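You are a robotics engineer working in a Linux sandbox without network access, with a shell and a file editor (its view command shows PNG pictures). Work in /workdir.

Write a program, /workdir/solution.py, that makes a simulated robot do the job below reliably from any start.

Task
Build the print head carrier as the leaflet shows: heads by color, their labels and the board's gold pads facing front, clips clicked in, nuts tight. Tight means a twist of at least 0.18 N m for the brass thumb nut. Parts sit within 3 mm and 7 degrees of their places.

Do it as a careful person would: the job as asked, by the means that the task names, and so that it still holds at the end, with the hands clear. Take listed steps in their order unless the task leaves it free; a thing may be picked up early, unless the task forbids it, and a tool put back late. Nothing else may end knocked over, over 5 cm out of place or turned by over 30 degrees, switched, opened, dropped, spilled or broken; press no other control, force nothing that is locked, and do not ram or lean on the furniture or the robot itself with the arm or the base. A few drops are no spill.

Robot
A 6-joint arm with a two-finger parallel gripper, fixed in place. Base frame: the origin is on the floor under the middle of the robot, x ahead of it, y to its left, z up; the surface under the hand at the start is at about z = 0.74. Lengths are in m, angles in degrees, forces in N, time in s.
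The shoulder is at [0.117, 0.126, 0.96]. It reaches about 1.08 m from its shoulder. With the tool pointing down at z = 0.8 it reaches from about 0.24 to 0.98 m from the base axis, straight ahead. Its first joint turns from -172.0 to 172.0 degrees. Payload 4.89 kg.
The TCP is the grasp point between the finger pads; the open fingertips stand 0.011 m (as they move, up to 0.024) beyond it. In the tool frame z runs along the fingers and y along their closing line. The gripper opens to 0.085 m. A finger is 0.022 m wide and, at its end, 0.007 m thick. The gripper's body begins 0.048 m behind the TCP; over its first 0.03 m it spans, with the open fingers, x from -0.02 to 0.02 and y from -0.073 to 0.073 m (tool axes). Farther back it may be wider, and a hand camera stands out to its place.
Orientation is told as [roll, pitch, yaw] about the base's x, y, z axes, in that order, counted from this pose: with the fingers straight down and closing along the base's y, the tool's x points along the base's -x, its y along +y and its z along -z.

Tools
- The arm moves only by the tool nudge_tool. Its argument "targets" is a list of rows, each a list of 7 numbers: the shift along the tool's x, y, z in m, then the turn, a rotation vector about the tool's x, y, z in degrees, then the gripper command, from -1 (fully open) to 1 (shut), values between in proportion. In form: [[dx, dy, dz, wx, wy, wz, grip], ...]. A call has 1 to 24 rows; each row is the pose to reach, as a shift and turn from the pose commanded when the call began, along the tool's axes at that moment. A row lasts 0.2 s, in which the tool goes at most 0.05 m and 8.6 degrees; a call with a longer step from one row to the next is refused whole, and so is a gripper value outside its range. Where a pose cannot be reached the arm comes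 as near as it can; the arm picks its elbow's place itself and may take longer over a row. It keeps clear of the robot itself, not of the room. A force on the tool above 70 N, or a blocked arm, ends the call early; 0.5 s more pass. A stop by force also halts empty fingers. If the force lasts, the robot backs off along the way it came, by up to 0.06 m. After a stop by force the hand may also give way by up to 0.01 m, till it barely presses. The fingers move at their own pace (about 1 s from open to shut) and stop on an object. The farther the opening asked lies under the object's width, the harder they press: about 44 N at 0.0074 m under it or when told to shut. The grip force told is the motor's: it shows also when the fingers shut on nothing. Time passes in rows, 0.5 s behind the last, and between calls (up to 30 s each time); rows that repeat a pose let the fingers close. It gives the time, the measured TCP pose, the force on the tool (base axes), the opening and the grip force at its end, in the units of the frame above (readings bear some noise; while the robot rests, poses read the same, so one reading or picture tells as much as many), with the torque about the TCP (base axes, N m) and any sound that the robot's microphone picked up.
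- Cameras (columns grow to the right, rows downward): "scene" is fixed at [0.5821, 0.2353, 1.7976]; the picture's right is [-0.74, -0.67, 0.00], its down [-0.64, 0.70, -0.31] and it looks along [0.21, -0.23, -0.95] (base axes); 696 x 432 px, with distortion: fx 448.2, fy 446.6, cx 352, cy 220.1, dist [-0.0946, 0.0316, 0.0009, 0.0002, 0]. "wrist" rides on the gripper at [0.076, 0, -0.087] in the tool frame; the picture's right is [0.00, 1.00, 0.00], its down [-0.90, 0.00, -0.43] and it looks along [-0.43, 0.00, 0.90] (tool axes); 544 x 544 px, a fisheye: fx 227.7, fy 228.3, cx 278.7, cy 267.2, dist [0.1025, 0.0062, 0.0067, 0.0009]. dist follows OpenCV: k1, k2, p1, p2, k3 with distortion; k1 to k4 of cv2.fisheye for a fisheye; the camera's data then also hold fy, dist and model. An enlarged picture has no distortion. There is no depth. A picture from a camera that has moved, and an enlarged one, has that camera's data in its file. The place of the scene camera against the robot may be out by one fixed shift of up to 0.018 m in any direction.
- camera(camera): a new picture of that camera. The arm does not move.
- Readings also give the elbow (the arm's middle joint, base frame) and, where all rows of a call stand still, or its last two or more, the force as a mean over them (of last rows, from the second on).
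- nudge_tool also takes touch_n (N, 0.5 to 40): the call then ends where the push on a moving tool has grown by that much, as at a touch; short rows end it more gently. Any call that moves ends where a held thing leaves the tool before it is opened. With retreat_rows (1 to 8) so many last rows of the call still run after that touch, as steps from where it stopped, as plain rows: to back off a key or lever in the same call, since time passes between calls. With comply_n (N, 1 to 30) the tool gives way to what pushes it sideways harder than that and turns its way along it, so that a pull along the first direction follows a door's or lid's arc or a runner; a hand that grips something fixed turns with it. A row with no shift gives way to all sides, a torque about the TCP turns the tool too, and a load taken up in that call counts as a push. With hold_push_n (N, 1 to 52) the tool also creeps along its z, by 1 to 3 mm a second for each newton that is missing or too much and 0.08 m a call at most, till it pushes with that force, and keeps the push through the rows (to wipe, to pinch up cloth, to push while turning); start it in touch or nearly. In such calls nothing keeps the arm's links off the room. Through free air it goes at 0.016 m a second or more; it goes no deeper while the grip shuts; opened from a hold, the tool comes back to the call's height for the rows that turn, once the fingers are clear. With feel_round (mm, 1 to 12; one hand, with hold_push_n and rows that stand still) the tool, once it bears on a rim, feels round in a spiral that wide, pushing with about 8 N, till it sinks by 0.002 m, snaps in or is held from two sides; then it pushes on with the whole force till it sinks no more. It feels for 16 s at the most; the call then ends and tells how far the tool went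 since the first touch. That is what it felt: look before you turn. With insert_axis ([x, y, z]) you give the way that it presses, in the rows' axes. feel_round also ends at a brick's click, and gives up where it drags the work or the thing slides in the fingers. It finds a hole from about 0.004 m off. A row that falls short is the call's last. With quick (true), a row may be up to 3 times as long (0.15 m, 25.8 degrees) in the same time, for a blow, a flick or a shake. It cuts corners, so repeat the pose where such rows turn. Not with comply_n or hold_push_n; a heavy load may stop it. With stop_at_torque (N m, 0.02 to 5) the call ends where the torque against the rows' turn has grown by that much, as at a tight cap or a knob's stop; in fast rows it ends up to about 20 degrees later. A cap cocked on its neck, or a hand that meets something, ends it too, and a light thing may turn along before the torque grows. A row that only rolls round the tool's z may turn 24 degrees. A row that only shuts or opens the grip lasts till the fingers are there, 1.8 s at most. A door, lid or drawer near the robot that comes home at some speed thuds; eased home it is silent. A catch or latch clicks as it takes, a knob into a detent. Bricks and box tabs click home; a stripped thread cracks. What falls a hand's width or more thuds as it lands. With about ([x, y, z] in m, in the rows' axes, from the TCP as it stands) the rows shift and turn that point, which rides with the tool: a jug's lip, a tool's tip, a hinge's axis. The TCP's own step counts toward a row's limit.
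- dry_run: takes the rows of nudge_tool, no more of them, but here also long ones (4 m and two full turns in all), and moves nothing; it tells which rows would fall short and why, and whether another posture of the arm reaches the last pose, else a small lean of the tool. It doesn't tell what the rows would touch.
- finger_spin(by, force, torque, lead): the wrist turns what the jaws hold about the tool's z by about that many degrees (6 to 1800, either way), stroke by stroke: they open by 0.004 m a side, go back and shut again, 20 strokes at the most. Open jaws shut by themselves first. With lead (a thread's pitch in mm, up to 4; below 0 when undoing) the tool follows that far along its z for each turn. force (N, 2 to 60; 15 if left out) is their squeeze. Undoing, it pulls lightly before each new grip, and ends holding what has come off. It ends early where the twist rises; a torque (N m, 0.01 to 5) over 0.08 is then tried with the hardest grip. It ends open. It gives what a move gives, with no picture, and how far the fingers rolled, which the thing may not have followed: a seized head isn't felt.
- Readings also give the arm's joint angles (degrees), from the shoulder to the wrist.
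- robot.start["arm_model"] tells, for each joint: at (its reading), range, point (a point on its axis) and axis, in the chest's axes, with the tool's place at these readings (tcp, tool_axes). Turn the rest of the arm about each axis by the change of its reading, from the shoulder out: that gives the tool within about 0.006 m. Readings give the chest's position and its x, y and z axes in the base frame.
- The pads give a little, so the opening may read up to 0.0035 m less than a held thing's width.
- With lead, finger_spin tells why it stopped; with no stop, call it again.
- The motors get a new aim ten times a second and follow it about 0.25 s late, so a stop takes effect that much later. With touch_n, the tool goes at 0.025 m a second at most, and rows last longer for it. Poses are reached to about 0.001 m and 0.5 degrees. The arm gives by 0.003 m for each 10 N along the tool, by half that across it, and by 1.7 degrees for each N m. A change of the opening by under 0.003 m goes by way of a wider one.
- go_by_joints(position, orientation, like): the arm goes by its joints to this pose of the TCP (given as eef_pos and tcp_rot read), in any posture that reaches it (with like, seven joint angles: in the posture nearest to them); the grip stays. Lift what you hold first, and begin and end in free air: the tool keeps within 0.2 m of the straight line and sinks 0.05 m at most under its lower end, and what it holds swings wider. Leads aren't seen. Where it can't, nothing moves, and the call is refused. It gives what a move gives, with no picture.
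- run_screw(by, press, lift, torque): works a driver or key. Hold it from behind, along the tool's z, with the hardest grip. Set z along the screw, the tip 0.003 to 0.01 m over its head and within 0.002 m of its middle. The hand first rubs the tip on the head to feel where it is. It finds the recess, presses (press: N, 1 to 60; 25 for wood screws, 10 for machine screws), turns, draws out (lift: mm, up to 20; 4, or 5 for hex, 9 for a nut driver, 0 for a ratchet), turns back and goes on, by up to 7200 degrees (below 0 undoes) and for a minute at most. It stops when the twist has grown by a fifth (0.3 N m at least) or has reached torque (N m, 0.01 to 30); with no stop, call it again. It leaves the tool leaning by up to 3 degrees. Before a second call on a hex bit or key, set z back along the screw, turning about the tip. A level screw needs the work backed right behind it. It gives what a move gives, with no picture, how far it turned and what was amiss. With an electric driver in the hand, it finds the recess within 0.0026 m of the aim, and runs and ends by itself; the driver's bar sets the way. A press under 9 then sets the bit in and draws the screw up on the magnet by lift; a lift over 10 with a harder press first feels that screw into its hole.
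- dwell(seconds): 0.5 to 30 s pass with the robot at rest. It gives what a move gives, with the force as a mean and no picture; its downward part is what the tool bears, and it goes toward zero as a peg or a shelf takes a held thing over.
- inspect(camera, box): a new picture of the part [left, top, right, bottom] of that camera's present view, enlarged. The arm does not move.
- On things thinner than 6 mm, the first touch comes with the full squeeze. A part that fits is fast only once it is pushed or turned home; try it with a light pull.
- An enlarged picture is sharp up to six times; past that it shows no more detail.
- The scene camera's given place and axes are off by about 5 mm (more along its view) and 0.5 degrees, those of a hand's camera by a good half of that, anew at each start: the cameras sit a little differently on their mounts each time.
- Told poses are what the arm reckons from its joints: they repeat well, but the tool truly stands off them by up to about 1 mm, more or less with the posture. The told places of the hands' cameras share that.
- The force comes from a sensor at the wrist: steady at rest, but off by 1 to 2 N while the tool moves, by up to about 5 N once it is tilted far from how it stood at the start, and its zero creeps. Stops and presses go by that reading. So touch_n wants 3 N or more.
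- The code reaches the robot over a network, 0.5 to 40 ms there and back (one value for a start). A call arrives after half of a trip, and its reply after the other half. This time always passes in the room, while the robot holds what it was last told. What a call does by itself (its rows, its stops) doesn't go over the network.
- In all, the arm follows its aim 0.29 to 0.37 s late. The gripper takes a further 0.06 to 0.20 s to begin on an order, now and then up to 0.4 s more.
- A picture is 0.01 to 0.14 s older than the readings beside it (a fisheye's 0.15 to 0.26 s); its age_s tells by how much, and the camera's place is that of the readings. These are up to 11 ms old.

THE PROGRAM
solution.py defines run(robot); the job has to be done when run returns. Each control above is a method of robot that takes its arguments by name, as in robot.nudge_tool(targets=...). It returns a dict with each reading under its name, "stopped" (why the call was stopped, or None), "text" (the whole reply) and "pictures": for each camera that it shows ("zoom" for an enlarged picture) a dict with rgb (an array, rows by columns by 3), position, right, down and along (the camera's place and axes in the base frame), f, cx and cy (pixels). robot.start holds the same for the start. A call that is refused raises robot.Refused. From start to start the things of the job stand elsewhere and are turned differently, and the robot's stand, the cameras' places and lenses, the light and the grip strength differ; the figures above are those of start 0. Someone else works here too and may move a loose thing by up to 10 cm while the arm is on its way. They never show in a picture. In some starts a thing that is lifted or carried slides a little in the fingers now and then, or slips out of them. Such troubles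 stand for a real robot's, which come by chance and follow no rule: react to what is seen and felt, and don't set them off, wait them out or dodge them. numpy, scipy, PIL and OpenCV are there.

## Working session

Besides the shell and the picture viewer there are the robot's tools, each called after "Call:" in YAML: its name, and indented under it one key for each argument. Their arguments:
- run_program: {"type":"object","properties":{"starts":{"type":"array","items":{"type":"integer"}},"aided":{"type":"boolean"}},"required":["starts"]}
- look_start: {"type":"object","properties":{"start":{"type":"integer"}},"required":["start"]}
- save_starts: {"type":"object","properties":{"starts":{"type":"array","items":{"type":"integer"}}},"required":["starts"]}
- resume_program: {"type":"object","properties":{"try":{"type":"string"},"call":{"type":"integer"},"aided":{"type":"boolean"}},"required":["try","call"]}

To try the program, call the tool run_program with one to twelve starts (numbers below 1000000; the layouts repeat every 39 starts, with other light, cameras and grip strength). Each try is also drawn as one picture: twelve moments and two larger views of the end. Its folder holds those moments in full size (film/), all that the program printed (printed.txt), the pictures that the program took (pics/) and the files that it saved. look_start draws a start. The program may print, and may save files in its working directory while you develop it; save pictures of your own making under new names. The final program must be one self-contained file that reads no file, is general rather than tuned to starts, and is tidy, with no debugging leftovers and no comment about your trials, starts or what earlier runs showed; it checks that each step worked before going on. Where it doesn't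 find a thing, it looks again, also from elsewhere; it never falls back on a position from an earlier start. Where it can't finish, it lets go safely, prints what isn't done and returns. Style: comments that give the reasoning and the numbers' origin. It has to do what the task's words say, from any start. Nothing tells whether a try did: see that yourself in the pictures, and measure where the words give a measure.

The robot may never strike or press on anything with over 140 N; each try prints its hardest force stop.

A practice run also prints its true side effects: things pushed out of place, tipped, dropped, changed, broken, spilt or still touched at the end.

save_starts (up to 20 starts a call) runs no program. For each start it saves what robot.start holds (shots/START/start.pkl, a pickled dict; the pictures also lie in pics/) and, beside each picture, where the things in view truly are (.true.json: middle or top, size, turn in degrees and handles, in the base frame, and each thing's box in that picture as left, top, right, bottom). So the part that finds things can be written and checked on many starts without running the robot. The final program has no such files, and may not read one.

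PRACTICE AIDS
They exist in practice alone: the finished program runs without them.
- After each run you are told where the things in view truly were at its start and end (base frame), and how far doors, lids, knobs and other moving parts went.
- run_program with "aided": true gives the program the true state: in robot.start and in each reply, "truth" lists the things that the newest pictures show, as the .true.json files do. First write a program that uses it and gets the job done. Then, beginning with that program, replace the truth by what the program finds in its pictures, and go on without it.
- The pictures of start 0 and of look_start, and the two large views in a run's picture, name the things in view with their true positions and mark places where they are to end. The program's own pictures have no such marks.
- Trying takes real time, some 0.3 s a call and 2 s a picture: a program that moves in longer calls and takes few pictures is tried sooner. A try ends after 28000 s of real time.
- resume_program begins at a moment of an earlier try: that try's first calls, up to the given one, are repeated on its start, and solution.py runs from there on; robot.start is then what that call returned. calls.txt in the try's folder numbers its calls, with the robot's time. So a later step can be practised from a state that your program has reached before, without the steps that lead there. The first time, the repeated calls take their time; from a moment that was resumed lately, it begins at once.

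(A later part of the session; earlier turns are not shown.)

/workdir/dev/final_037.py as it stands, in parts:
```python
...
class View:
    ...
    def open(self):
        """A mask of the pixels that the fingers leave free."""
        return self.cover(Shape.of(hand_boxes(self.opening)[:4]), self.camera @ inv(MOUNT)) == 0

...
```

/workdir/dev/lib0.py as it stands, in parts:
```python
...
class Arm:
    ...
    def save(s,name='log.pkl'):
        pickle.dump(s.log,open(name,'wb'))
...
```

View /workdir/dev/check_hidden2.png

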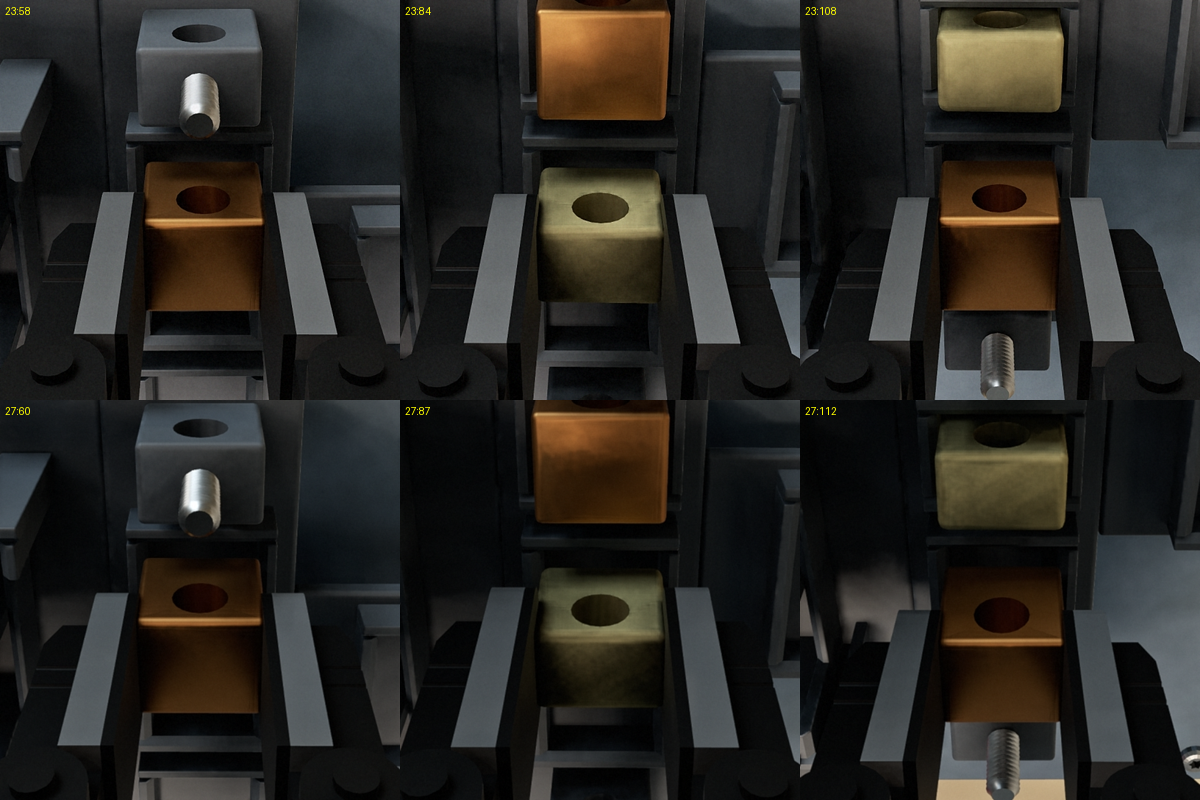

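View /workdir/runs/038_start27/film.png

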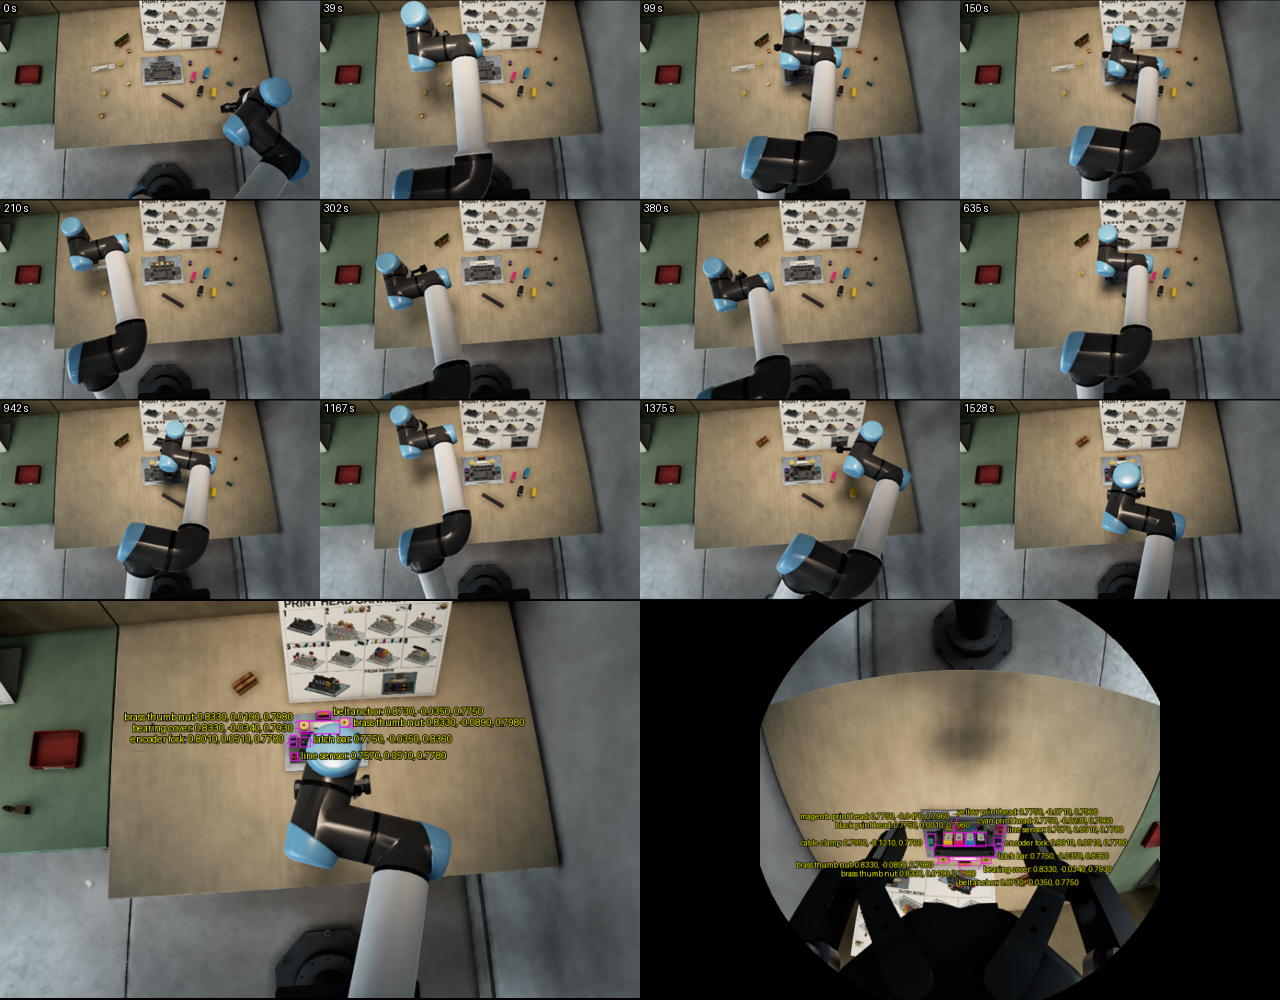

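View /workdir/runs/038_start23/film.png

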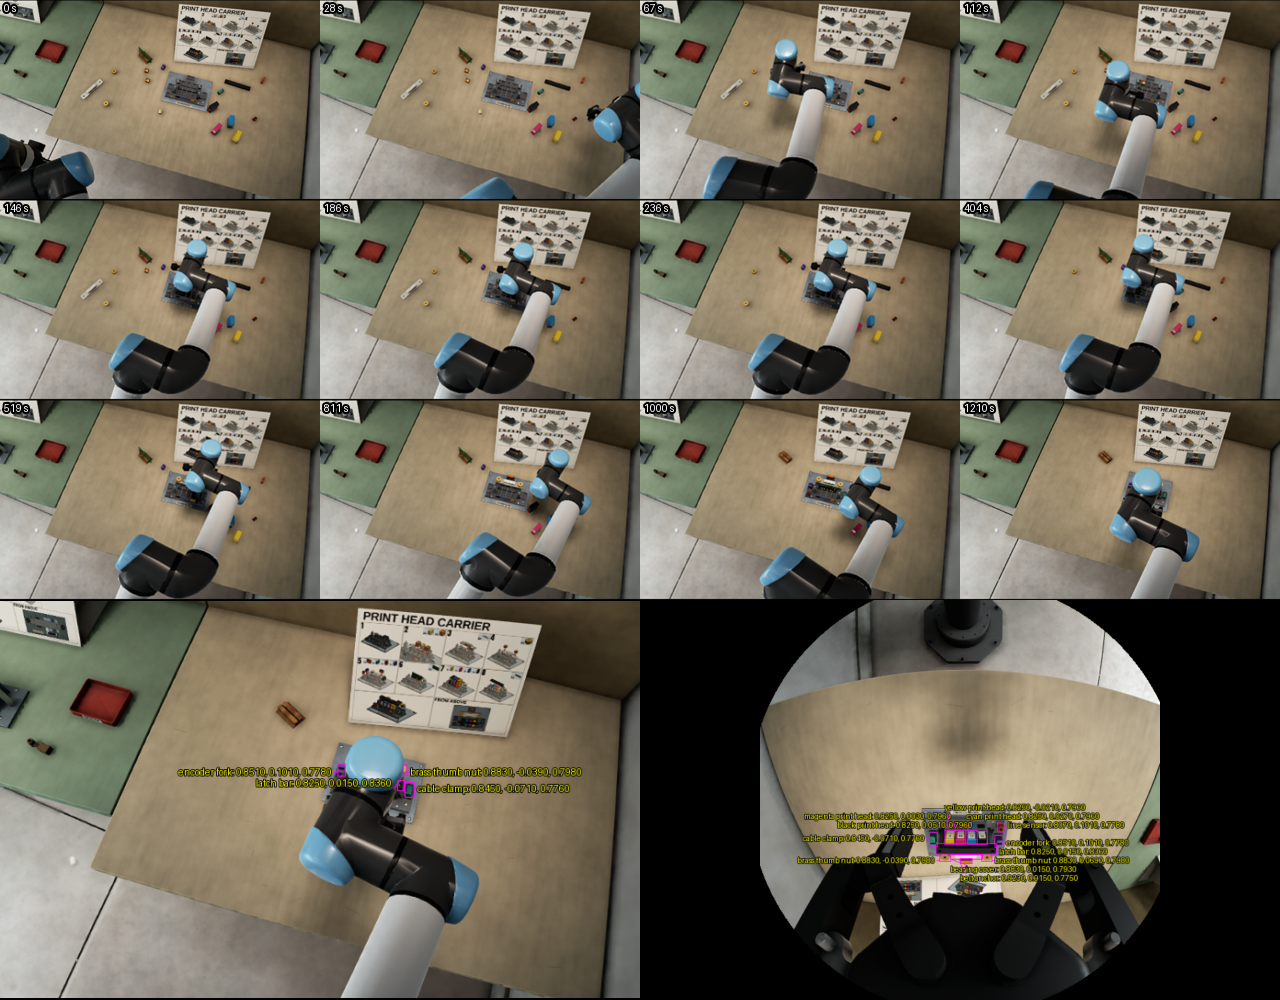

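Call:
run_program:
  starts: [30,31,32,33,34,35,36,37,38]
  aided: false

```text
start 30: the program ran to its end; ended at 1331 s after 432 calls; force stops 0; side effects: none; picture: runs/039_start30/film.png
truly, at the start (base frame, m): rod bearing middle [0.645, 0.076, 0.75], turned 4.0 degrees; rod bearing middle [0.789, 0.277, 0.75], turned -118.0 degrees; oil felt middle [0.625, 0.136, 0.75], turned -14.0 degrees; bearing cover middle [0.902, 0.106, 0.749], turned -90.0 degrees; contact board middle [0.894, 0.339, 0.769], turned -112.0 degrees; brass thumb nut middle [0.591, 0.363, 0.748], turned -59.0 degrees; brass thumb nut middle [0.739, 0.387, 0.748], turned -57.0 degrees; encoder fork middle [0.818, -0.124, 0.753], turned 14.0 degrees; line sensor middle [0.764, -0.143, 0.754], turned -69.0 degrees; cable clamp middle [0.832, -0.188, 0.752], turned 102.0 degrees; belt anchor middle [0.964, -0.331, 0.751], turned 151.0 degrees; black print head middle [0.673, -0.082, 0.772], turned 162.0 degrees; cyan print head middle [0.614, -0.055, 0.772], turned -24.0 degrees; magenta print head middle [0.79, -0.267, 0.772], turned -79.0 degrees; yellow print head middle [0.686, -0.233, 0.772], turned -75.0 degrees; latch bar middle [0.483, -0.046, 0.747], turned -105.0 degrees
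truly, at the end (base frame, m): rod bearing middle [0.783, 0.093, 0.774], turned -90.0 degrees; rod bearing middle [0.783, 0.037, 0.774], turned -90.0 degrees; oil felt middle [0.783, 0.065, 0.774], turned 91.0 degrees; bearing cover middle [0.784, 0.064, 0.793], turned 90.0 degrees; contact board middle [0.751, 0.065, 0.787], turned -90.0 degrees; brass thumb nut middle [0.783, 0.119, 0.798], turned 93.0 degrees; brass thumb nut middle [0.783, 0.011, 0.798], turned -62.0 degrees; encoder fork middle [0.751, 0.151, 0.778], turned 90.0 degrees; line sensor middle [0.707, 0.151, 0.778], turned 0.0 degrees; cable clamp middle [0.745, -0.021, 0.776], turned -90.0 degrees; belt anchor middle [0.823, 0.065, 0.775], turned 90.0 degrees; black print head middle [0.725, 0.101, 0.796], turned -90.0 degrees; cyan print head middle [0.725, 0.077, 0.796], turned -90.0 degrees; magenta print head middle [0.725, 0.053, 0.796], turned -90.0 degrees; yellow print head middle [0.725, 0.029, 0.796], turned -90.0 degrees; latch bar middle [0.725, 0.065, 0.836], turned 90.0 degrees
Trying again: the rod bearing slipped out of the fingers.
Trying again: the rod bearing slipped out of the fingers.
All parts are fitted.

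start 31: the program ran to its end; ended at 1268 s after 414 calls; force stops 0; side effects: none; picture: runs/039_start31/film.png
truly, at the start (base frame, m): rod bearing middle [0.585, 0.116, 0.75], turned 102.0 degrees; rod bearing middle [0.707, 0.199, 0.75], turned 75.0 degrees; oil felt middle [0.88, 0.095, 0.75], turned 131.0 degrees; bearing cover middle [0.418, 0.238, 0.749], turned 44.0 degrees; contact board middle [0.76, 0.303, 0.769], turned -62.0 degrees; brass thumb nut middle [0.674, 0.341, 0.748], turned 81.0 degrees; brass thumb nut middle [0.636, 0.423, 0.748], turned 88.0 degrees; encoder fork middle [0.714, -0.179, 0.753], turned -168.0 degrees; line sensor middle [0.719, -0.237, 0.754], turned -132.0 degrees; cable clamp middle [0.773, -0.144, 0.752], turned -146.0 degrees; belt anchor middle [0.814, -0.166, 0.751], turned -81.0 degrees; black print head middle [0.601, -0.118, 0.772], turned 142.0 degrees; cyan print head middle [0.662, -0.153, 0.772], turned -160.0 degrees; magenta print head middle [0.729, -0.306, 0.772], turned 32.0 degrees; yellow print head middle [0.647, -0.379, 0.772], turned -10.0 degrees; latch bar middle [0.858, -0.345, 0.747], turned 71.0 degrees
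truly, at the end (base frame, m): rod bearing middle [0.733, 0.043, 0.774], turned 90.0 degrees; rod bearing middle [0.733, -0.013, 0.774], turned 90.0 degrees; oil felt middle [0.733, 0.015, 0.774], turned 90.0 degrees; bearing cover middle [0.734, 0.014, 0.793], turned -90.0 degrees; contact board middle [0.702, 0.014, 0.787], turned -90.0 degrees; brass thumb nut middle [0.733, 0.069, 0.798], turned 18.0 degrees; brass thumb nut middle [0.733, -0.039, 0.798], turned -63.0 degrees; encoder fork middle [0.701, 0.101, 0.778], turned -90.0 degrees; line sensor middle [0.657, 0.101, 0.778], turned 0.0 degrees; cable clamp middle [0.695, -0.071, 0.776], turned 90.0 degrees; belt anchor middle [0.773, 0.015, 0.775], turned -89.0 degrees; black print head middle [0.675, 0.051, 0.796], turned -90.0 degrees; cyan print head middle [0.675, 0.027, 0.796], turned -90.0 degrees; magenta print head middle [0.675, 0.003, 0.796], turned -90.0 degrees; yellow print head middle [0.675, -0.021, 0.796], turned -90.0 degrees; latch bar middle [0.675, 0.015, 0.836], turned -90.0 degrees
Trying again: the oil felt slipped out of the fingers.
Trying again: the bearing cover slipped out of the fingers.
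All parts are fitted.

start 32: the program ran to its end; ended at 1218 s after 404 calls; force stops 0; side effects: none; picture: runs/039_start32/film.png
truly, at the start (base frame, m): rod bearing middle [0.966, 0.078, 0.75], turned -78.0 degrees; rod bearing middle [0.511, 0.392, 0.75], turned -30.0 degrees; oil felt middle [0.88, 0.407, 0.75], turned 94.0 degrees; bearing cover middle [0.663, 0.171, 0.749], turned -75.0 degrees; contact board middle [0.788, 0.349, 0.769], turned -80.0 degrees; brass thumb nut middle [0.708, 0.4, 0.748], turned -127.0 degrees; brass thumb nut middle [0.655, 0.333, 0.748], turned -135.0 degrees; encoder fork middle [0.83, -0.112, 0.753], turned 149.0 degrees; line sensor middle [0.844, -0.357, 0.754], turned -165.0 degrees; cable clamp middle [0.935, -0.015, 0.752], turned -71.0 degrees; belt anchor middle [0.862, -0.046, 0.751], turned -58.0 degrees; black print head middle [0.634, 0.05, 0.772], turned -149.0 degrees; cyan print head middle [0.723, -0.108, 0.772], turned -66.0 degrees; magenta print head middle [0.843, -0.167, 0.772], turned -134.0 degrees; yellow print head middle [0.808, -0.236, 0.772], turned -121.0 degrees; latch bar middle [0.755, -0.216, 0.747], turned 95.0 degrees
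truly, at the end (base frame, m): bearing cover middle [0.833, 0.115, 0.793], turned 90.0 degrees; contact board middle [0.802, 0.115, 0.787], turned -90.0 degrees; brass thumb nut middle [0.833, 0.061, 0.798], turned 68.0 degrees; brass thumb nut middle [0.833, 0.169, 0.798], turned -13.0 degrees; encoder fork middle [0.801, 0.201, 0.778], turned 90.0 degrees; line sensor middle [0.757, 0.201, 0.778], turned -90.0 degrees; cable clamp middle [0.795, 0.029, 0.776], turned 90.0 degrees; belt anchor middle [0.873, 0.115, 0.775], turned 90.0 degrees; black print head middle [0.775, 0.151, 0.796], turned -90.0 degrees; cyan print head middle [0.775, 0.127, 0.796], turned -90.0 degrees; magenta print head middle [0.775, 0.103, 0.796], turned -90.0 degrees; yellow print head middle [0.775, 0.079, 0.796], turned -90.0 degrees; latch bar middle [0.775, 0.115, 0.836], turned -90.0 degrees; slotted block middle [0.788, 0.349, 0.749], turned -80.0 degrees
Trying again: the fingers missed the line sensor.
Trying again: the cyan print head slipped out of the fingers.
All parts are fitted.

start 33: the program ran to its end; ended at 1143 s after 395 calls; force stops 0; side effects: none; picture: runs/039_start33/film.png
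truly, at the start (base frame, m): rod bearing middle [0.635, 0.383, 0.75], turned -25.0 degrees; rod bearing middle [0.913, 0.596, 0.75], turned 35.0 degrees; oil felt middle [0.684, 0.171, 0.75], turned -44.0 degrees; bearing cover middle [0.782, 0.338, 0.749], turned -35.0 degrees; contact board middle [0.908, 0.352, 0.769], turned -66.0 degrees; brass thumb nut middle [0.69, 0.476, 0.748], turned -75.0 degrees; brass thumb nut middle [0.797, 0.449, 0.748], turned -122.0 degrees; encoder fork middle [0.641, 0.117, 0.753], turned -79.0 degrees; line sensor middle [0.777, -0.249, 0.754], turned -71.0 degrees; cable clamp middle [0.913, -0.197, 0.752], turned -150.0 degrees; belt anchor middle [0.932, 0.116, 0.751], turned 29.0 degrees; black print head middle [0.856, -0.074, 0.772], turned -73.0 degrees; cyan print head middle [0.754, -0.061, 0.772], turned -101.0 degrees; magenta print head middle [0.803, -0.145, 0.772], turned -126.0 degrees; yellow print head middle [0.722, -0.12, 0.772], turned -146.0 degrees; latch bar middle [0.59, -0.037, 0.747], turned 92.0 degrees
truly, at the end (base frame, m): rod bearing middle [0.833, 0.143, 0.774], turned -90.0 degrees; rod bearing middle [0.833, 0.087, 0.774], turned 90.0 degrees; oil felt middle [0.833, 0.115, 0.774], turned 90.0 degrees; bearing cover middle [0.834, 0.114, 0.793], turned 90.0 degrees; contact board middle [0.802, 0.114, 0.787], turned -90.0 degrees; brass thumb nut middle [0.833, 0.169, 0.798], turned -71.0 degrees; brass thumb nut middle [0.833, 0.061, 0.798], turned 101.0 degrees; encoder fork middle [0.801, 0.201, 0.778], turned -90.0 degrees; line sensor middle [0.757, 0.201, 0.778], turned 0.0 degrees; cable clamp middle [0.795, 0.029, 0.776], turned 90.0 degrees; belt anchor middle [0.873, 0.115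, 0.775], turned -90.0 degrees; black print head middle [0.775, 0.151, 0.796], turned -90.0 degrees; cyan print head middle [0.775, 0.127, 0.796], turned -90.0 degrees; magenta print head middle [0.775, 0.103, 0.796], turned -90.0 degrees; yellow print head middle [0.775, 0.079, 0.796], turned -90.0 degrees; latch bar middle [0.775, 0.115, 0.836], turned -90.0 degrees
All parts are fitted.

start 34: the program ran to its end; ended at 1315 s after 445 calls; force stops 0; side effects: none; picture: runs/039_start34/film.png
truly, at the start (base frame, m): rod bearing middle [0.844, 0.225, 0.75], turned -133.0 degrees; rod bearing middle [0.876, 0.389, 0.75], turned -1.0 degrees; oil felt middle [0.899, 0.307, 0.75], turned 140.0 degrees; bearing cover middle [0.613, 0.227, 0.749], turned 18.0 degrees; contact board middle [0.803, 0.336, 0.769], turned -65.0 degrees; brass thumb nut middle [0.731, 0.373, 0.748], turned 87.0 degrees; brass thumb nut middle [0.675, 0.337, 0.748], turned -115.0 degrees; encoder fork middle [0.936, -0.15, 0.753], turned -32.0 degrees; line sensor middle [0.647, -0.128, 0.754], turned 104.0 degrees; cable clamp middle [0.609, -0.275, 0.752], turned 96.0 degrees; belt anchor middle [0.841, -0.38, 0.751], turned 50.0 degrees; black print head middle [0.795, -0.115, 0.772], turned -95.0 degrees; cyan print head middle [0.772, -0.193, 0.772], turned -116.0 degrees; magenta print head middle [0.6, -0.185, 0.772], turned -74.0 degrees; yellow print head middle [0.714, -0.298, 0.772], turned -39.0 degrees; latch bar middle [0.595, 0.048, 0.747], turned -177.0 degrees
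truly, at the end (base frame, m): rod bearing middle [0.783, 0.093, 0.774], turned -90.0 degrees; rod bearing middle [0.783, 0.037, 0.774], turned -90.0 degrees; oil felt middle [0.783, 0.065, 0.774], turned -90.0 degrees; bearing cover middle [0.784, 0.064, 0.793], turned -90.0 degrees; contact board middle [0.751, 0.064, 0.787], turned -90.0 degrees; brass thumb nut middle [0.783, 0.011, 0.798], turned -136.0 degrees; brass thumb nut middle [0.783, 0.119, 0.798], turned 17.0 degrees; encoder fork middle [0.751, 0.151, 0.778], turned -90.0 degrees; line sensor middle [0.707, 0.151, 0.778], turned 90.0 degrees; cable clamp middle [0.745, -0.021, 0.776], turned -90.0 degrees; belt anchor middle [0.823, 0.065, 0.775], turned -90.0 degrees; black print head middle [0.725, 0.101, 0.796], turned -90.0 degrees; cyan print head middle [0.725, 0.077, 0.796], turned -90.0 degrees; magenta print head middle [0.725, 0.053, 0.796], turned -90.0 degrees; yellow print head middle [0.725, 0.029, 0.796], turned -90.0 degrees; latch bar middle [0.725, 0.065, 0.836], turned 90.0 degrees
Trying again: the rod bearing slipped out of the fingers.
Trying again: the brass thumb nut slipped out of the fingers.
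Trying again: the cyan print head slipped out of the fingers.
All parts are fitted.

start 35: the program ran to its end; ended at 1686 s after 557 calls; force stops 0; side effects: none; picture: runs/039_start35/film.png
truly, at the start (base frame, m): rod bearing middle [0.573, 0.337, 0.75], turned 36.0 degrees; rod bearing middle [0.816, 0.484, 0.75], turned -91.0 degrees; oil felt middle [0.681, 0.448, 0.75], turned -44.0 degrees; bearing cover middle [0.783, 0.23, 0.749], turned -169.0 degrees; contact board middle [0.848, 0.329, 0.769], turned -73.0 degrees; brass thumb nut middle [0.711, 0.303, 0.748], turned -76.0 degrees; brass thumb nut middle [0.656, 0.356, 0.748], turned 134.0 degrees; encoder fork middle [0.595, -0.065, 0.753], turned -156.0 degrees; line sensor middle [0.794, -0.283, 0.754], turned 55.0 degrees; cable clamp middle [0.796, -0.147, 0.752], turned 13.0 degrees; belt anchor middle [0.812, -0.227, 0.751], turned 99.0 degrees; black print head middle [0.555, -0.008, 0.772], turned -87.0 degrees; cyan print head middle [0.634, -0.17, 0.772], turned 66.0 degrees; magenta print head middle [0.609, -0.246, 0.772], turned -93.0 degrees; yellow print head middle [0.738, -0.19, 0.772], turned -120.0 degrees; latch bar middle [0.513, -0.267, 0.747], turned -90.0 degrees
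truly, at the end (base frame, m): rod bearing middle [0.733, 0.093, 0.774], turned -90.0 degrees; rod bearing middle [0.733, 0.036, 0.774], turned 90.0 degrees; oil felt middle [0.733, 0.065, 0.774], turned 90.0 degrees; bearing cover middle [0.734, 0.064, 0.793], turned 90.0 degrees; contact board middle [0.701, 0.065, 0.787], turned -90.0 degrees; brass thumb nut middle [0.733, 0.011, 0.798], turned -138.0 degrees; brass thumb nut middle [0.733, 0.119, 0.798], turned 109.0 degrees; encoder fork middle [0.701, 0.151, 0.778], turned -90.0 degrees; line sensor middle [0.657, 0.151, 0.778], turned -180.0 degrees; cable clamp middle [0.695, -0.021, 0.776], turned -90.0 degrees; belt anchor middle [0.773, 0.065, 0.775], turned -90.0 degrees; black print head middle [0.675, 0.101, 0.796], turned -90.0 degrees; cyan print head middle [0.675, 0.077, 0.796], turned -90.0 degrees; magenta print head middle [0.675, 0.053, 0.796], turned -90.0 degrees; yellow print head middle [0.675, 0.029, 0.796], turned -90.0 degrees; latch bar middle [0.675, 0.065, 0.836], turned 90.0 degrees
Trying again: the rod bearing slipped out of the fingers.
Trying again: the brass thumb nut slipped out of the fingers.
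Trying again: the brass thumb nut slipped out of the fingers.
Trying again: the brass thumb nut slipped out of the fingers.
Trying again: the encoder fork slipped out of the fingers.
Trying again: the cyan print head slipped out of the fingers.
All parts are fitted.

start 36: the program ran to its end; ended at 1124 s after 380 calls; force stops 0; side effects: none; picture: runs/039_start36/film.png
truly, at the start (base frame, m): rod bearing middle [0.705, 0.177, 0.75], turned -88.0 degrees; rod bearing middle [0.508, 0.346, 0.75], turned 46.0 degrees; oil felt middle [0.862, 0.38, 0.75], turned -160.0 degrees; bearing cover middle [0.763, 0.313, 0.749], turned 65.0 degrees; contact board middle [0.86, 0.255, 0.769], turned -78.0 degrees; brass thumb nut middle [0.543, 0.393, 0.748], turned 98.0 degrees; brass thumb nut middle [0.658, 0.396, 0.748], turned -82.0 degrees; encoder fork middle [0.576, -0.065, 0.753], turned -174.0 degrees; line sensor middle [0.655, -0.363, 0.754], turned 47.0 degrees; cable clamp middle [0.712, -0.415, 0.752], turned -136.0 degrees; belt anchor middle [0.865, -0.079, 0.751], turned -65.0 degrees; black print head middle [0.533, -0.042, 0.772], turned 28.0 degrees; cyan print head middle [0.512, -0.128, 0.772], turned -132.0 degrees; magenta print head middle [0.664, -0.167, 0.772], turned 142.0 degrees; yellow print head middle [0.561, -0.204, 0.772], turned -104.0 degrees; latch bar middle [0.871, -0.219, 0.747], turned 77.0 degrees
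truly, at the end (base frame, m): rod bearing middle [0.733, -0.013, 0.774], turned 90.0 degrees; rod bearing middle [0.733, 0.043, 0.774], turned -90.0 degrees; oil felt middle [0.733, 0.015, 0.774], turned 89.0 degrees; bearing cover middle [0.734, 0.014, 0.793], turned -90.0 degrees; contact board middle [0.702, 0.015, 0.787], turned -90.0 degrees; brass thumb nut middle [0.733, 0.069, 0.798], turned -167.0 degrees; brass thumb nut middle [0.733, -0.039, 0.798], turned 22.0 degrees; encoder fork middle [0.701, 0.101, 0.778], turned -90.0 degrees; line sensor middle [0.657, 0.101, 0.778], turned 0.0 degrees; cable clamp middle [0.695, -0.071, 0.776], turned 90.0 degrees; belt anchor middle [0.773, 0.015, 0.775], turned 90.0 degrees; black print head middle [0.675, 0.051, 0.796], turned -90.0 degrees; cyan print head middle [0.675, 0.027, 0.796], turned -90.0 degrees; magenta print head middle [0.675, 0.003, 0.796], turned -90.0 degrees; yellow print head middle [0.675, -0.021, 0.796], turned -90.0 degrees; latch bar middle [0.675, 0.015, 0.836], turned -90.0 degrees
All parts are fitted.

start 37: the program ran to its end; ended at 1324 s after 456 calls; force stops 0; side effects: none; picture: runs/039_start37/film.png
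truly, at the start (base frame, m): rod bearing middle [0.905, 0.244, 0.75], turned 50.0 degrees; rod bearing middle [0.582, 0.539, 0.75], turned -16.0 degrees; oil felt middle [0.652, 0.396, 0.75], turned 8.0 degrees; bearing cover middle [0.539, 0.17, 0.749], turned -99.0 degrees; contact board middle [0.892, 0.348, 0.769], turned -82.0 degrees; brass thumb nut middle [0.683, 0.582, 0.748], turned -111.0 degrees; brass thumb nut middle [0.743, 0.408, 0.748], turned -29.0 degrees; encoder fork middle [0.851, 0.122, 0.753], turned 20.0 degrees; line sensor middle [0.825, 0.038, 0.754], turned 166.0 degrees; cable clamp middle [0.822, -0.01, 0.752], turned 23.0 degrees; belt anchor middle [0.592, -0.07, 0.751], turned -40.0 degrees; black print head middle [0.696, -0.03, 0.772], turned 25.0 degrees; cyan print head middle [0.763, -0.039, 0.772], turned -104.0 degrees; magenta print head middle [0.767, -0.102, 0.772], turned -89.0 degrees; yellow print head middle [0.724, -0.147, 0.772], turned -76.0 degrees; latch bar middle [0.716, -0.255, 0.747], turned 168.0 degrees
truly, at the end (base frame, m): rod bearing middle [0.733, 0.193, 0.774], turned 90.0 degrees; rod bearing middle [0.733, 0.137, 0.774], turned 90.0 degrees; oil felt middle [0.733, 0.164, 0.774], turned 90.0 degrees; bearing cover middle [0.734, 0.164, 0.793], turned -90.0 degrees; contact board middle [0.702, 0.165, 0.787], turned -90.0 degrees; brass thumb nut middle [0.733, 0.111, 0.798], turned -34.0 degrees; brass thumb nut middle [0.733, 0.219, 0.798], turned 76.0 degrees; encoder fork middle [0.701, 0.251, 0.778], turned 90.0 degrees; line sensor middle [0.657, 0.251, 0.778], turned 180.0 degrees; cable clamp middle [0.695, 0.079, 0.776], turned -90.0 degrees; belt anchor middle [0.773, 0.165, 0.775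], turned -90.0 degrees; black print head middle [0.675, 0.201, 0.796], turned -90.0 degrees; cyan print head middle [0.675, 0.177, 0.796], turned -90.0 degrees; magenta print head middle [0.675, 0.153, 0.796], turned -90.0 degrees; yellow print head middle [0.675, 0.129, 0.796], turned -90.0 degrees; latch bar middle [0.675, 0.165, 0.836], turned -90.0 degrees
Trying again: the rod bearing slipped out of the fingers.
Trying again: the rod bearing slipped out of the fingers.
Trying again: the latch bar slipped out of the fingers.
All parts are fitted.

start 38: the program ran to its end; ended at 1318 s after 484 calls; force stops 0; side effects: none; picture: runs/039_start38/film.png
truly, at the start (base frame, m): rod bearing middle [0.54, 0.316, 0.75], turned 155.0 degrees; rod bearing middle [0.534, 0.183, 0.75], turned 31.0 degrees; oil felt middle [0.576, 0.392, 0.75], turned 45.0 degrees; bearing cover middle [0.382, 0.457, 0.749], turned -154.0 degrees; contact board middle [0.739, 0.478, 0.769], turned -63.0 degrees; brass thumb nut middle [0.646, 0.445, 0.748], turned -163.0 degrees; brass thumb nut middle [0.588, 0.465, 0.748], turned -96.0 degrees; encoder fork middle [0.752, -0.105, 0.753], turned 113.0 degrees; line sensor middle [0.671, 0.056, 0.754], turned -32.0 degrees; cable clamp middle [0.905, -0.097, 0.752], turned -16.0 degrees; belt anchor middle [0.688, -0.26, 0.751], turned -148.0 degrees; black print head middle [0.579, 0.076, 0.772], turned 142.0 degrees; cyan print head middle [0.553, -0.023, 0.772], turned -106.0 degrees; magenta print head middle [0.607, -0.096, 0.772], turned -71.0 degrees; yellow print head middle [0.514, -0.136, 0.772], turned -115.0 degrees; latch bar middle [0.726, -0.154, 0.747], turned 176.0 degrees
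truly, at the end (base frame, m): rod bearing middle [0.683, 0.187, 0.774], turned 90.0 degrees; rod bearing middle [0.683, 0.243, 0.774], turned -90.0 degrees; oil felt middle [0.683, 0.215, 0.774], turned 90.0 degrees; bearing cover middle [0.684, 0.214, 0.793], turned 90.0 degrees; contact board middle [0.652, 0.215, 0.787], turned -90.0 degrees; brass thumb nut middle [0.683, 0.161, 0.798], turned 175.0 degrees; brass thumb nut middle [0.683, 0.269, 0.798], turned -120.0 degrees; encoder fork middle [0.651, 0.301, 0.778], turned 90.0 degrees; line sensor middle [0.607, 0.301, 0.778], turned 0.0 degrees; cable clamp middle [0.645, 0.129, 0.776], turned -90.0 degrees; belt anchor middle [0.723, 0.215, 0.775], turned -90.0 degrees; black print head middle [0.625, 0.251, 0.796], turned -90.0 degrees; cyan print head middle [0.625, 0.227, 0.796], turned -90.0 degrees; magenta print head middle [0.625, 0.203, 0.796], turned -90.0 degrees; yellow print head middle [0.625, 0.179, 0.796], turned -90.0 degrees; latch bar middle [0.625, 0.215, 0.836], turned 90.0 degrees
Trying again: the bearing cover didn't go in.
Trying again: the fingers missed the belt anchor.
All parts are fitted.
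```

```bash
cd /workdir; cmp solution.py dev/final_037.py && cmp solution.py runs/039_start38/solution.py && echo "solution.py unchanged"
cat runs/037_start2*/printed.txt runs/038_start*/printed.txt runs/039_start*/printed.txt | sed -E 's/the (rod bearing|oil felt|bearing cover|brass thumb nut|contact board|belt anchor|latch bar|line sensor|encoder fork|cable clamp|[a-z]+ print head)/PART/' | sort | uniq -c
echo "starts with slips:"; grep -l slipped runs/037_start2*/printed.txt runs/038_start*/printed.txt runs/039_start*/printed.txt | wc -l
echo "debug/file leftovers:"; grep -nE "DBG|dbg|open\(|pickle|truth|imwrite|\.save\(" solution.py
ls runs/039_start32/film; ls runs/039_start32/pics | grep png | head -45 | tr '\n' ' '; echo; ls runs/039_start38/pics | grep png | head -60 | tr '\n' ' '; echo; sed -n 100,215p runs/039_start38/calls.txt | awk '{printf "%s:%s:%s ", $1,$2,$4}'
```

```text
solution.py unchanged
     19 All parts are fitted.
      1 Trying again: PART didn't go in.
     37 Trying again: PART slipped out of the fingers.
      5 Trying again: the fingers missed PART.
      1 Trying again: there was no proper hold on PART.
starts with slips:
11
debug/file leftovers:
693:    def open(self):
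00_0s.png
01_28s.png
02_88s.png
03_114s.png
04_145s.png
05_205s.png
06_255s.png
07_475s.png
08_674s.png
09_832s.png
10_1140s.png
11_1218s.png
000_scene.png 000_wrist.png 002_zoom.png 004_zoom.png 007_zoom.png 009_zoom.png 012_zoom.png 014_zoom.png 017_zoom.png 021_zoom.png 023_zoom.png 026_zoom.png 028_zoom.png 030_zoom.png 033_zoom.png 035_zoom.png 037_zoom.png 040_zoom.png 043_zoom.png 050_zoom.png 055_zoom.png 059_zoom.png 071_zoom.png 077_zoom.png 084_zoom.png 087_zoom.png 096_zoom.png 102_zoom.png 108_zoom.png 112_zoom.png 120_zoom.png 127_zoom.png 133_zoom.png 137_zoom.png 145_zoom.png 151_zoom.png 155_zoom.png 159_zoom.png 175_zoom.png 181_zoom.png 185_zoom.png 188_zoom.png 205_zoom.png 212_zoom.png 217_zoom.png 
000_scene.png 000_wrist.png 002_zoom.png 005_zoom.png 007_zoom.png 010_zoom.png 012_zoom.png 015_zoom.png 017_zoom.png 020_zoom.png 022_zoom.png 024_zoom.png 027_zoom.png 029_zoom.png 031_zoom.png 034_zoom.png 036_zoom.png 038_zoom.png 041_zoom.png 048_zoom.png 054_zoom.png 058_zoom.png 067_zoom.png 074_zoom.png 079_zoom.png 083_zoom.png 091_zoom.png 097_zoom.png 102_zoom.png 105_zoom.png 113_zoom.png 119_zoom.png 124_zoom.png 127_zoom.png 152_zoom.png 156_zoom.png 209_zoom.png 215_zoom.png 219_zoom.png 222_zoom.png 230_zoom.png 235_zoom.png 240_zoom.png 243_zoom.png 259_zoom.png 264_zoom.png 268_zoom.png 272_zoom.png 288_zoom.png 298_zoom.png 303_zoom.png 309_zoom.png 312_zoom.png 320_zoom.png 326_zoom.png 338_zoom.png 344_zoom.png 350_zoom.png 353_zoom.png 361_zoom.png 
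100:212.5:nudge_tool 101:212.5:inspect 102:215.4:nudge_tool 103:218.7:nudge_tool 104:218.7:inspect 105:220.0:nudge_tool 106:223.7:nudge_tool 107:225.0:nudge_tool 108:227.2:nudge_tool 109:228.4:nudge_tool 110:230.7:nudge_tool 111:232.0:nudge_tool 112:234.2:nudge_tool 113:235.5:nudge_tool 114:237.7:nudge_tool 115:239.0:nudge_tool 116:241.2:nudge_tool 117:242.5:nudge_tool 118:244.7:nudge_tool 119:246.0:nudge_tool 120:248.2:nudge_tool 121:249.5:nudge_tool 122:251.7:nudge_tool 123:253.0:nudge_tool 124:254.4:nudge_tool 125:257.1:nudge_tool 126:257.1:inspect 127:260.1:nudge_tool 128:263.3:nudge_tool 129:263.3:inspect 130:264.6:nudge_tool 131:268.3:nudge_tool 132:269.6:nudge_tool 133:271.8:nudge_tool 134:273.1:nudge_tool 135:275.3:nudge_tool 136:276.5:nudge_tool 137:278.8:nudge_tool 138:280.0:nudge_tool 139:282.3:nudge_tool 140:283.5:nudge_tool 141:285.8:nudge_tool 142:287.1:nudge_tool 143:289.4:nudge_tool 144:290.6:nudge_tool 145:292.7:nudge_tool 146:294.0:nudge_tool 147:296.3:nudge_tool 148:297.5:nudge_tool 149:299.8:nudge_tool 150:301.1:nudge_tool 151:303.3:nudge_tool 152:304.6:nudge_tool 153:306.8:nudge_tool 154:308.1:nudge_tool 155:310.3:nudge_tool 156:311.6:nudge_tool 157:313.9:nudge_tool 158:315.2:nudge_tool 159:317.3:nudge_tool 160:318.5:nudge_tool 161:320.8:nudge_tool 162:322.0:nudge_tool 163:324.2:nudge_tool 164:325.4:nudge_tool 165:326.9:nudge_tool 166:328.3:nudge_tool 167:329.4:nudge_tool 168:334.4:nudge_tool 169:335.8:nudge_tool 170:340.6:nudge_tool 171:342.3:nudge_tool 172:343.6:nudge_tool 173:345.1:nudge_tool 174:346.5:nudge_tool 175:348.0:nudge_tool 176:350.1:nudge_tool 177:350.2:inspect 178:356.2:nudge_tool 179:361.0:nudge_tool 180:362.9:nudge_tool 181:364.3:nudge_tool 182:364.3:inspect 183:365.9:nudge_tool 184:367.7:nudge_tool 185:369.9:nudge_tool 186:369.9:inspect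 187:372.8:nudge_tool 188:376.0:nudge_tool 189:376.1:inspect 190:377.4:nudge_tool 191:381.7:nudge_tool 192:382.9:nudge_tool 193:384.4:nudge_tool 194:385.6:nudge_tool 195:388.0:nudge_tool 196:388.0:inspect 197:390.2:nudge_tool 198:395.1:nudge_tool 199:396.9:nudge_tool 200:398.6:nudge_tool 201:398.6:inspect 202:400.1:nudge_tool 203:402.0:nudge_tool 204:405.3:nudge_tool 205:405.3:inspect 206:408.3:nudge_tool 207:411.6:nudge_tool 208:411.6:inspect 209:412.9:nudge_tool 210:415.1:nudge_tool 211:416.4:nudge_tool 212:417.6:nudge_tool 213:482.9:finger_spin 214:552.5:finger_spin 215:577.4:finger_spin 
```

View /workdir/runs/039_start32/film.png

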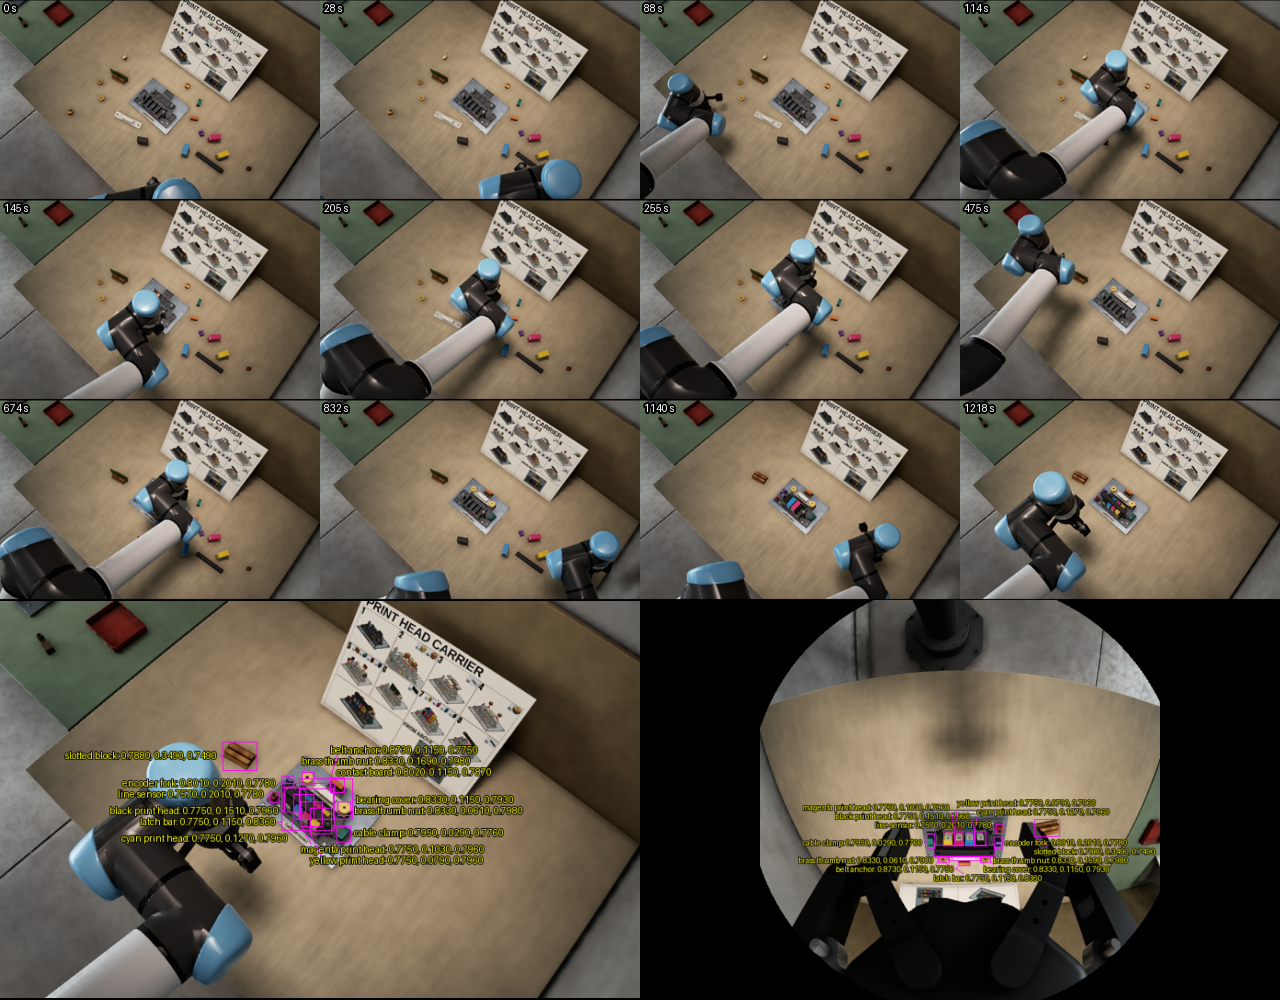

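```bash
cd /workdir; python3 - <<'E'
from PIL import Image, ImageDraw
tiles=[]
for s,ns in {32:[87,112],38:[119,124,127,152,156,209,215,219,222,230]}.items():
    for n in ns:
        im=Image.open(f'runs/039_start{s}/pics/{n:03d}_zoom.png').convert('RGB')
        im.thumbnail((380,380))
        t=Image.new('RGB',(380,380)); t.paste(im,(0,0)); ImageDraw.Draw(t).text((5,5),f'{s}:{n}',fill='yellow'); tiles.append(t)
W=4;H=3
o=Image.new('RGB',(380*W,380*H))
for i,t in enumerate(tiles): o.paste(t,(380*(i%W),380*(i//W)))
o.save('dev/check_hidden3.png')
E
```

```text
(no output)
```

View /workdir/dev/check_hidden3.png

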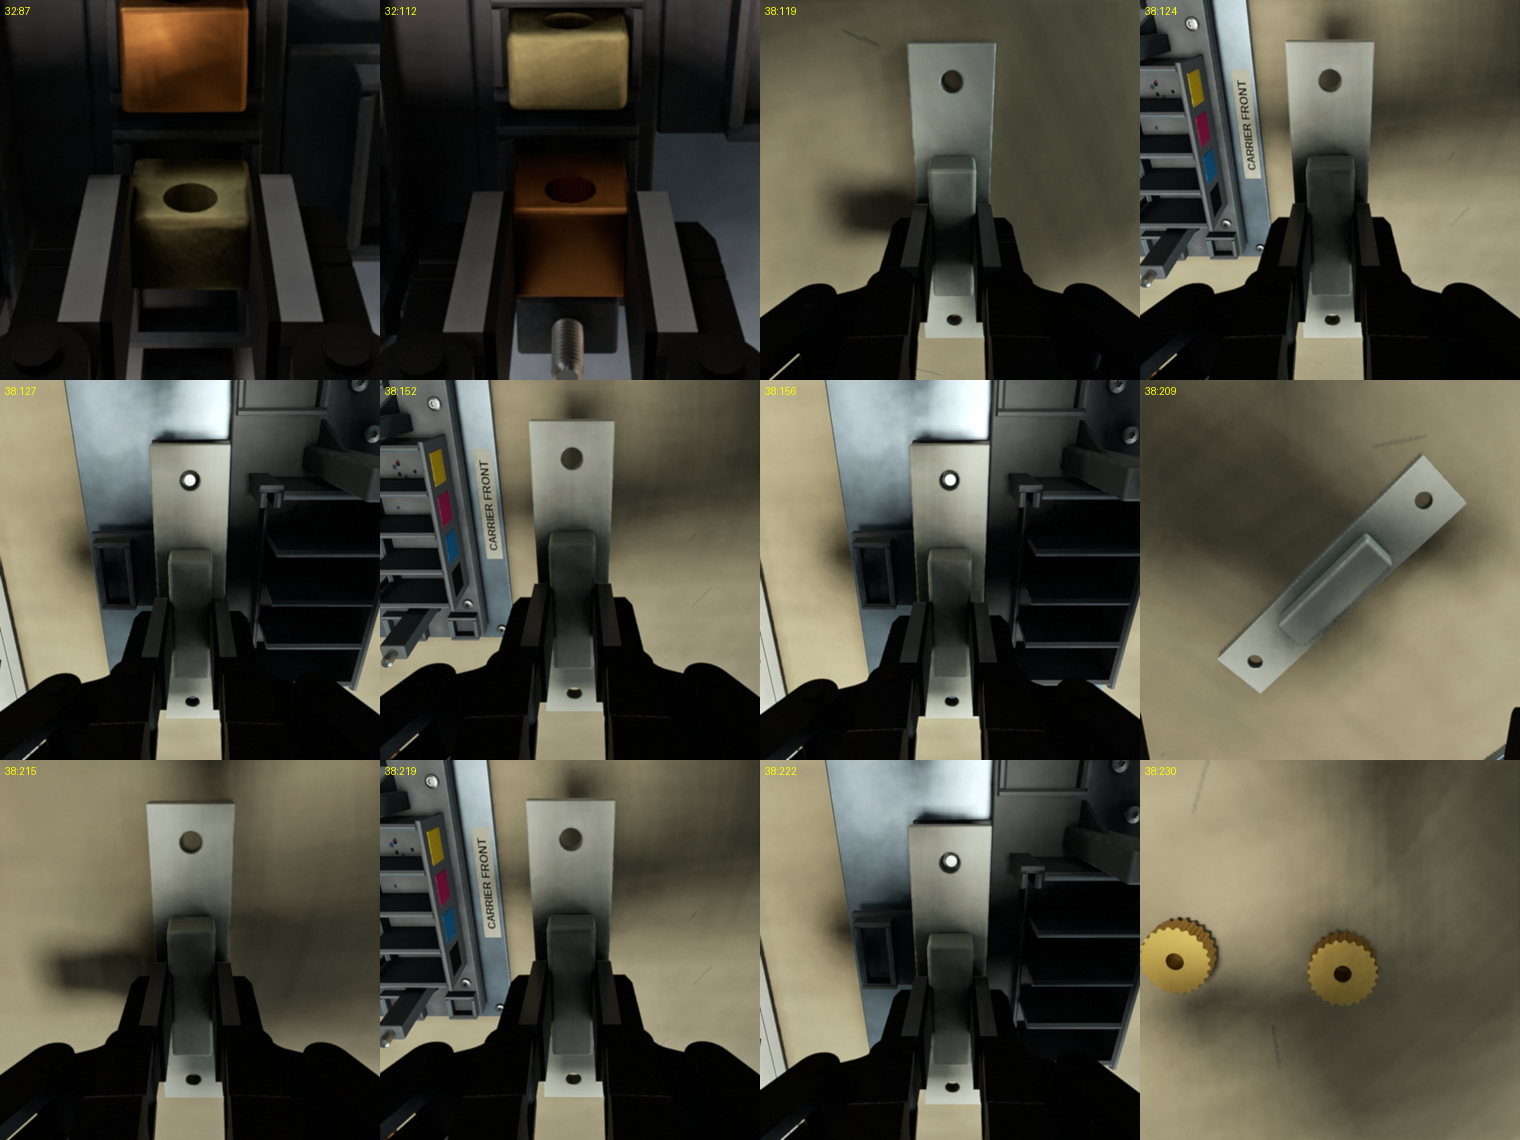

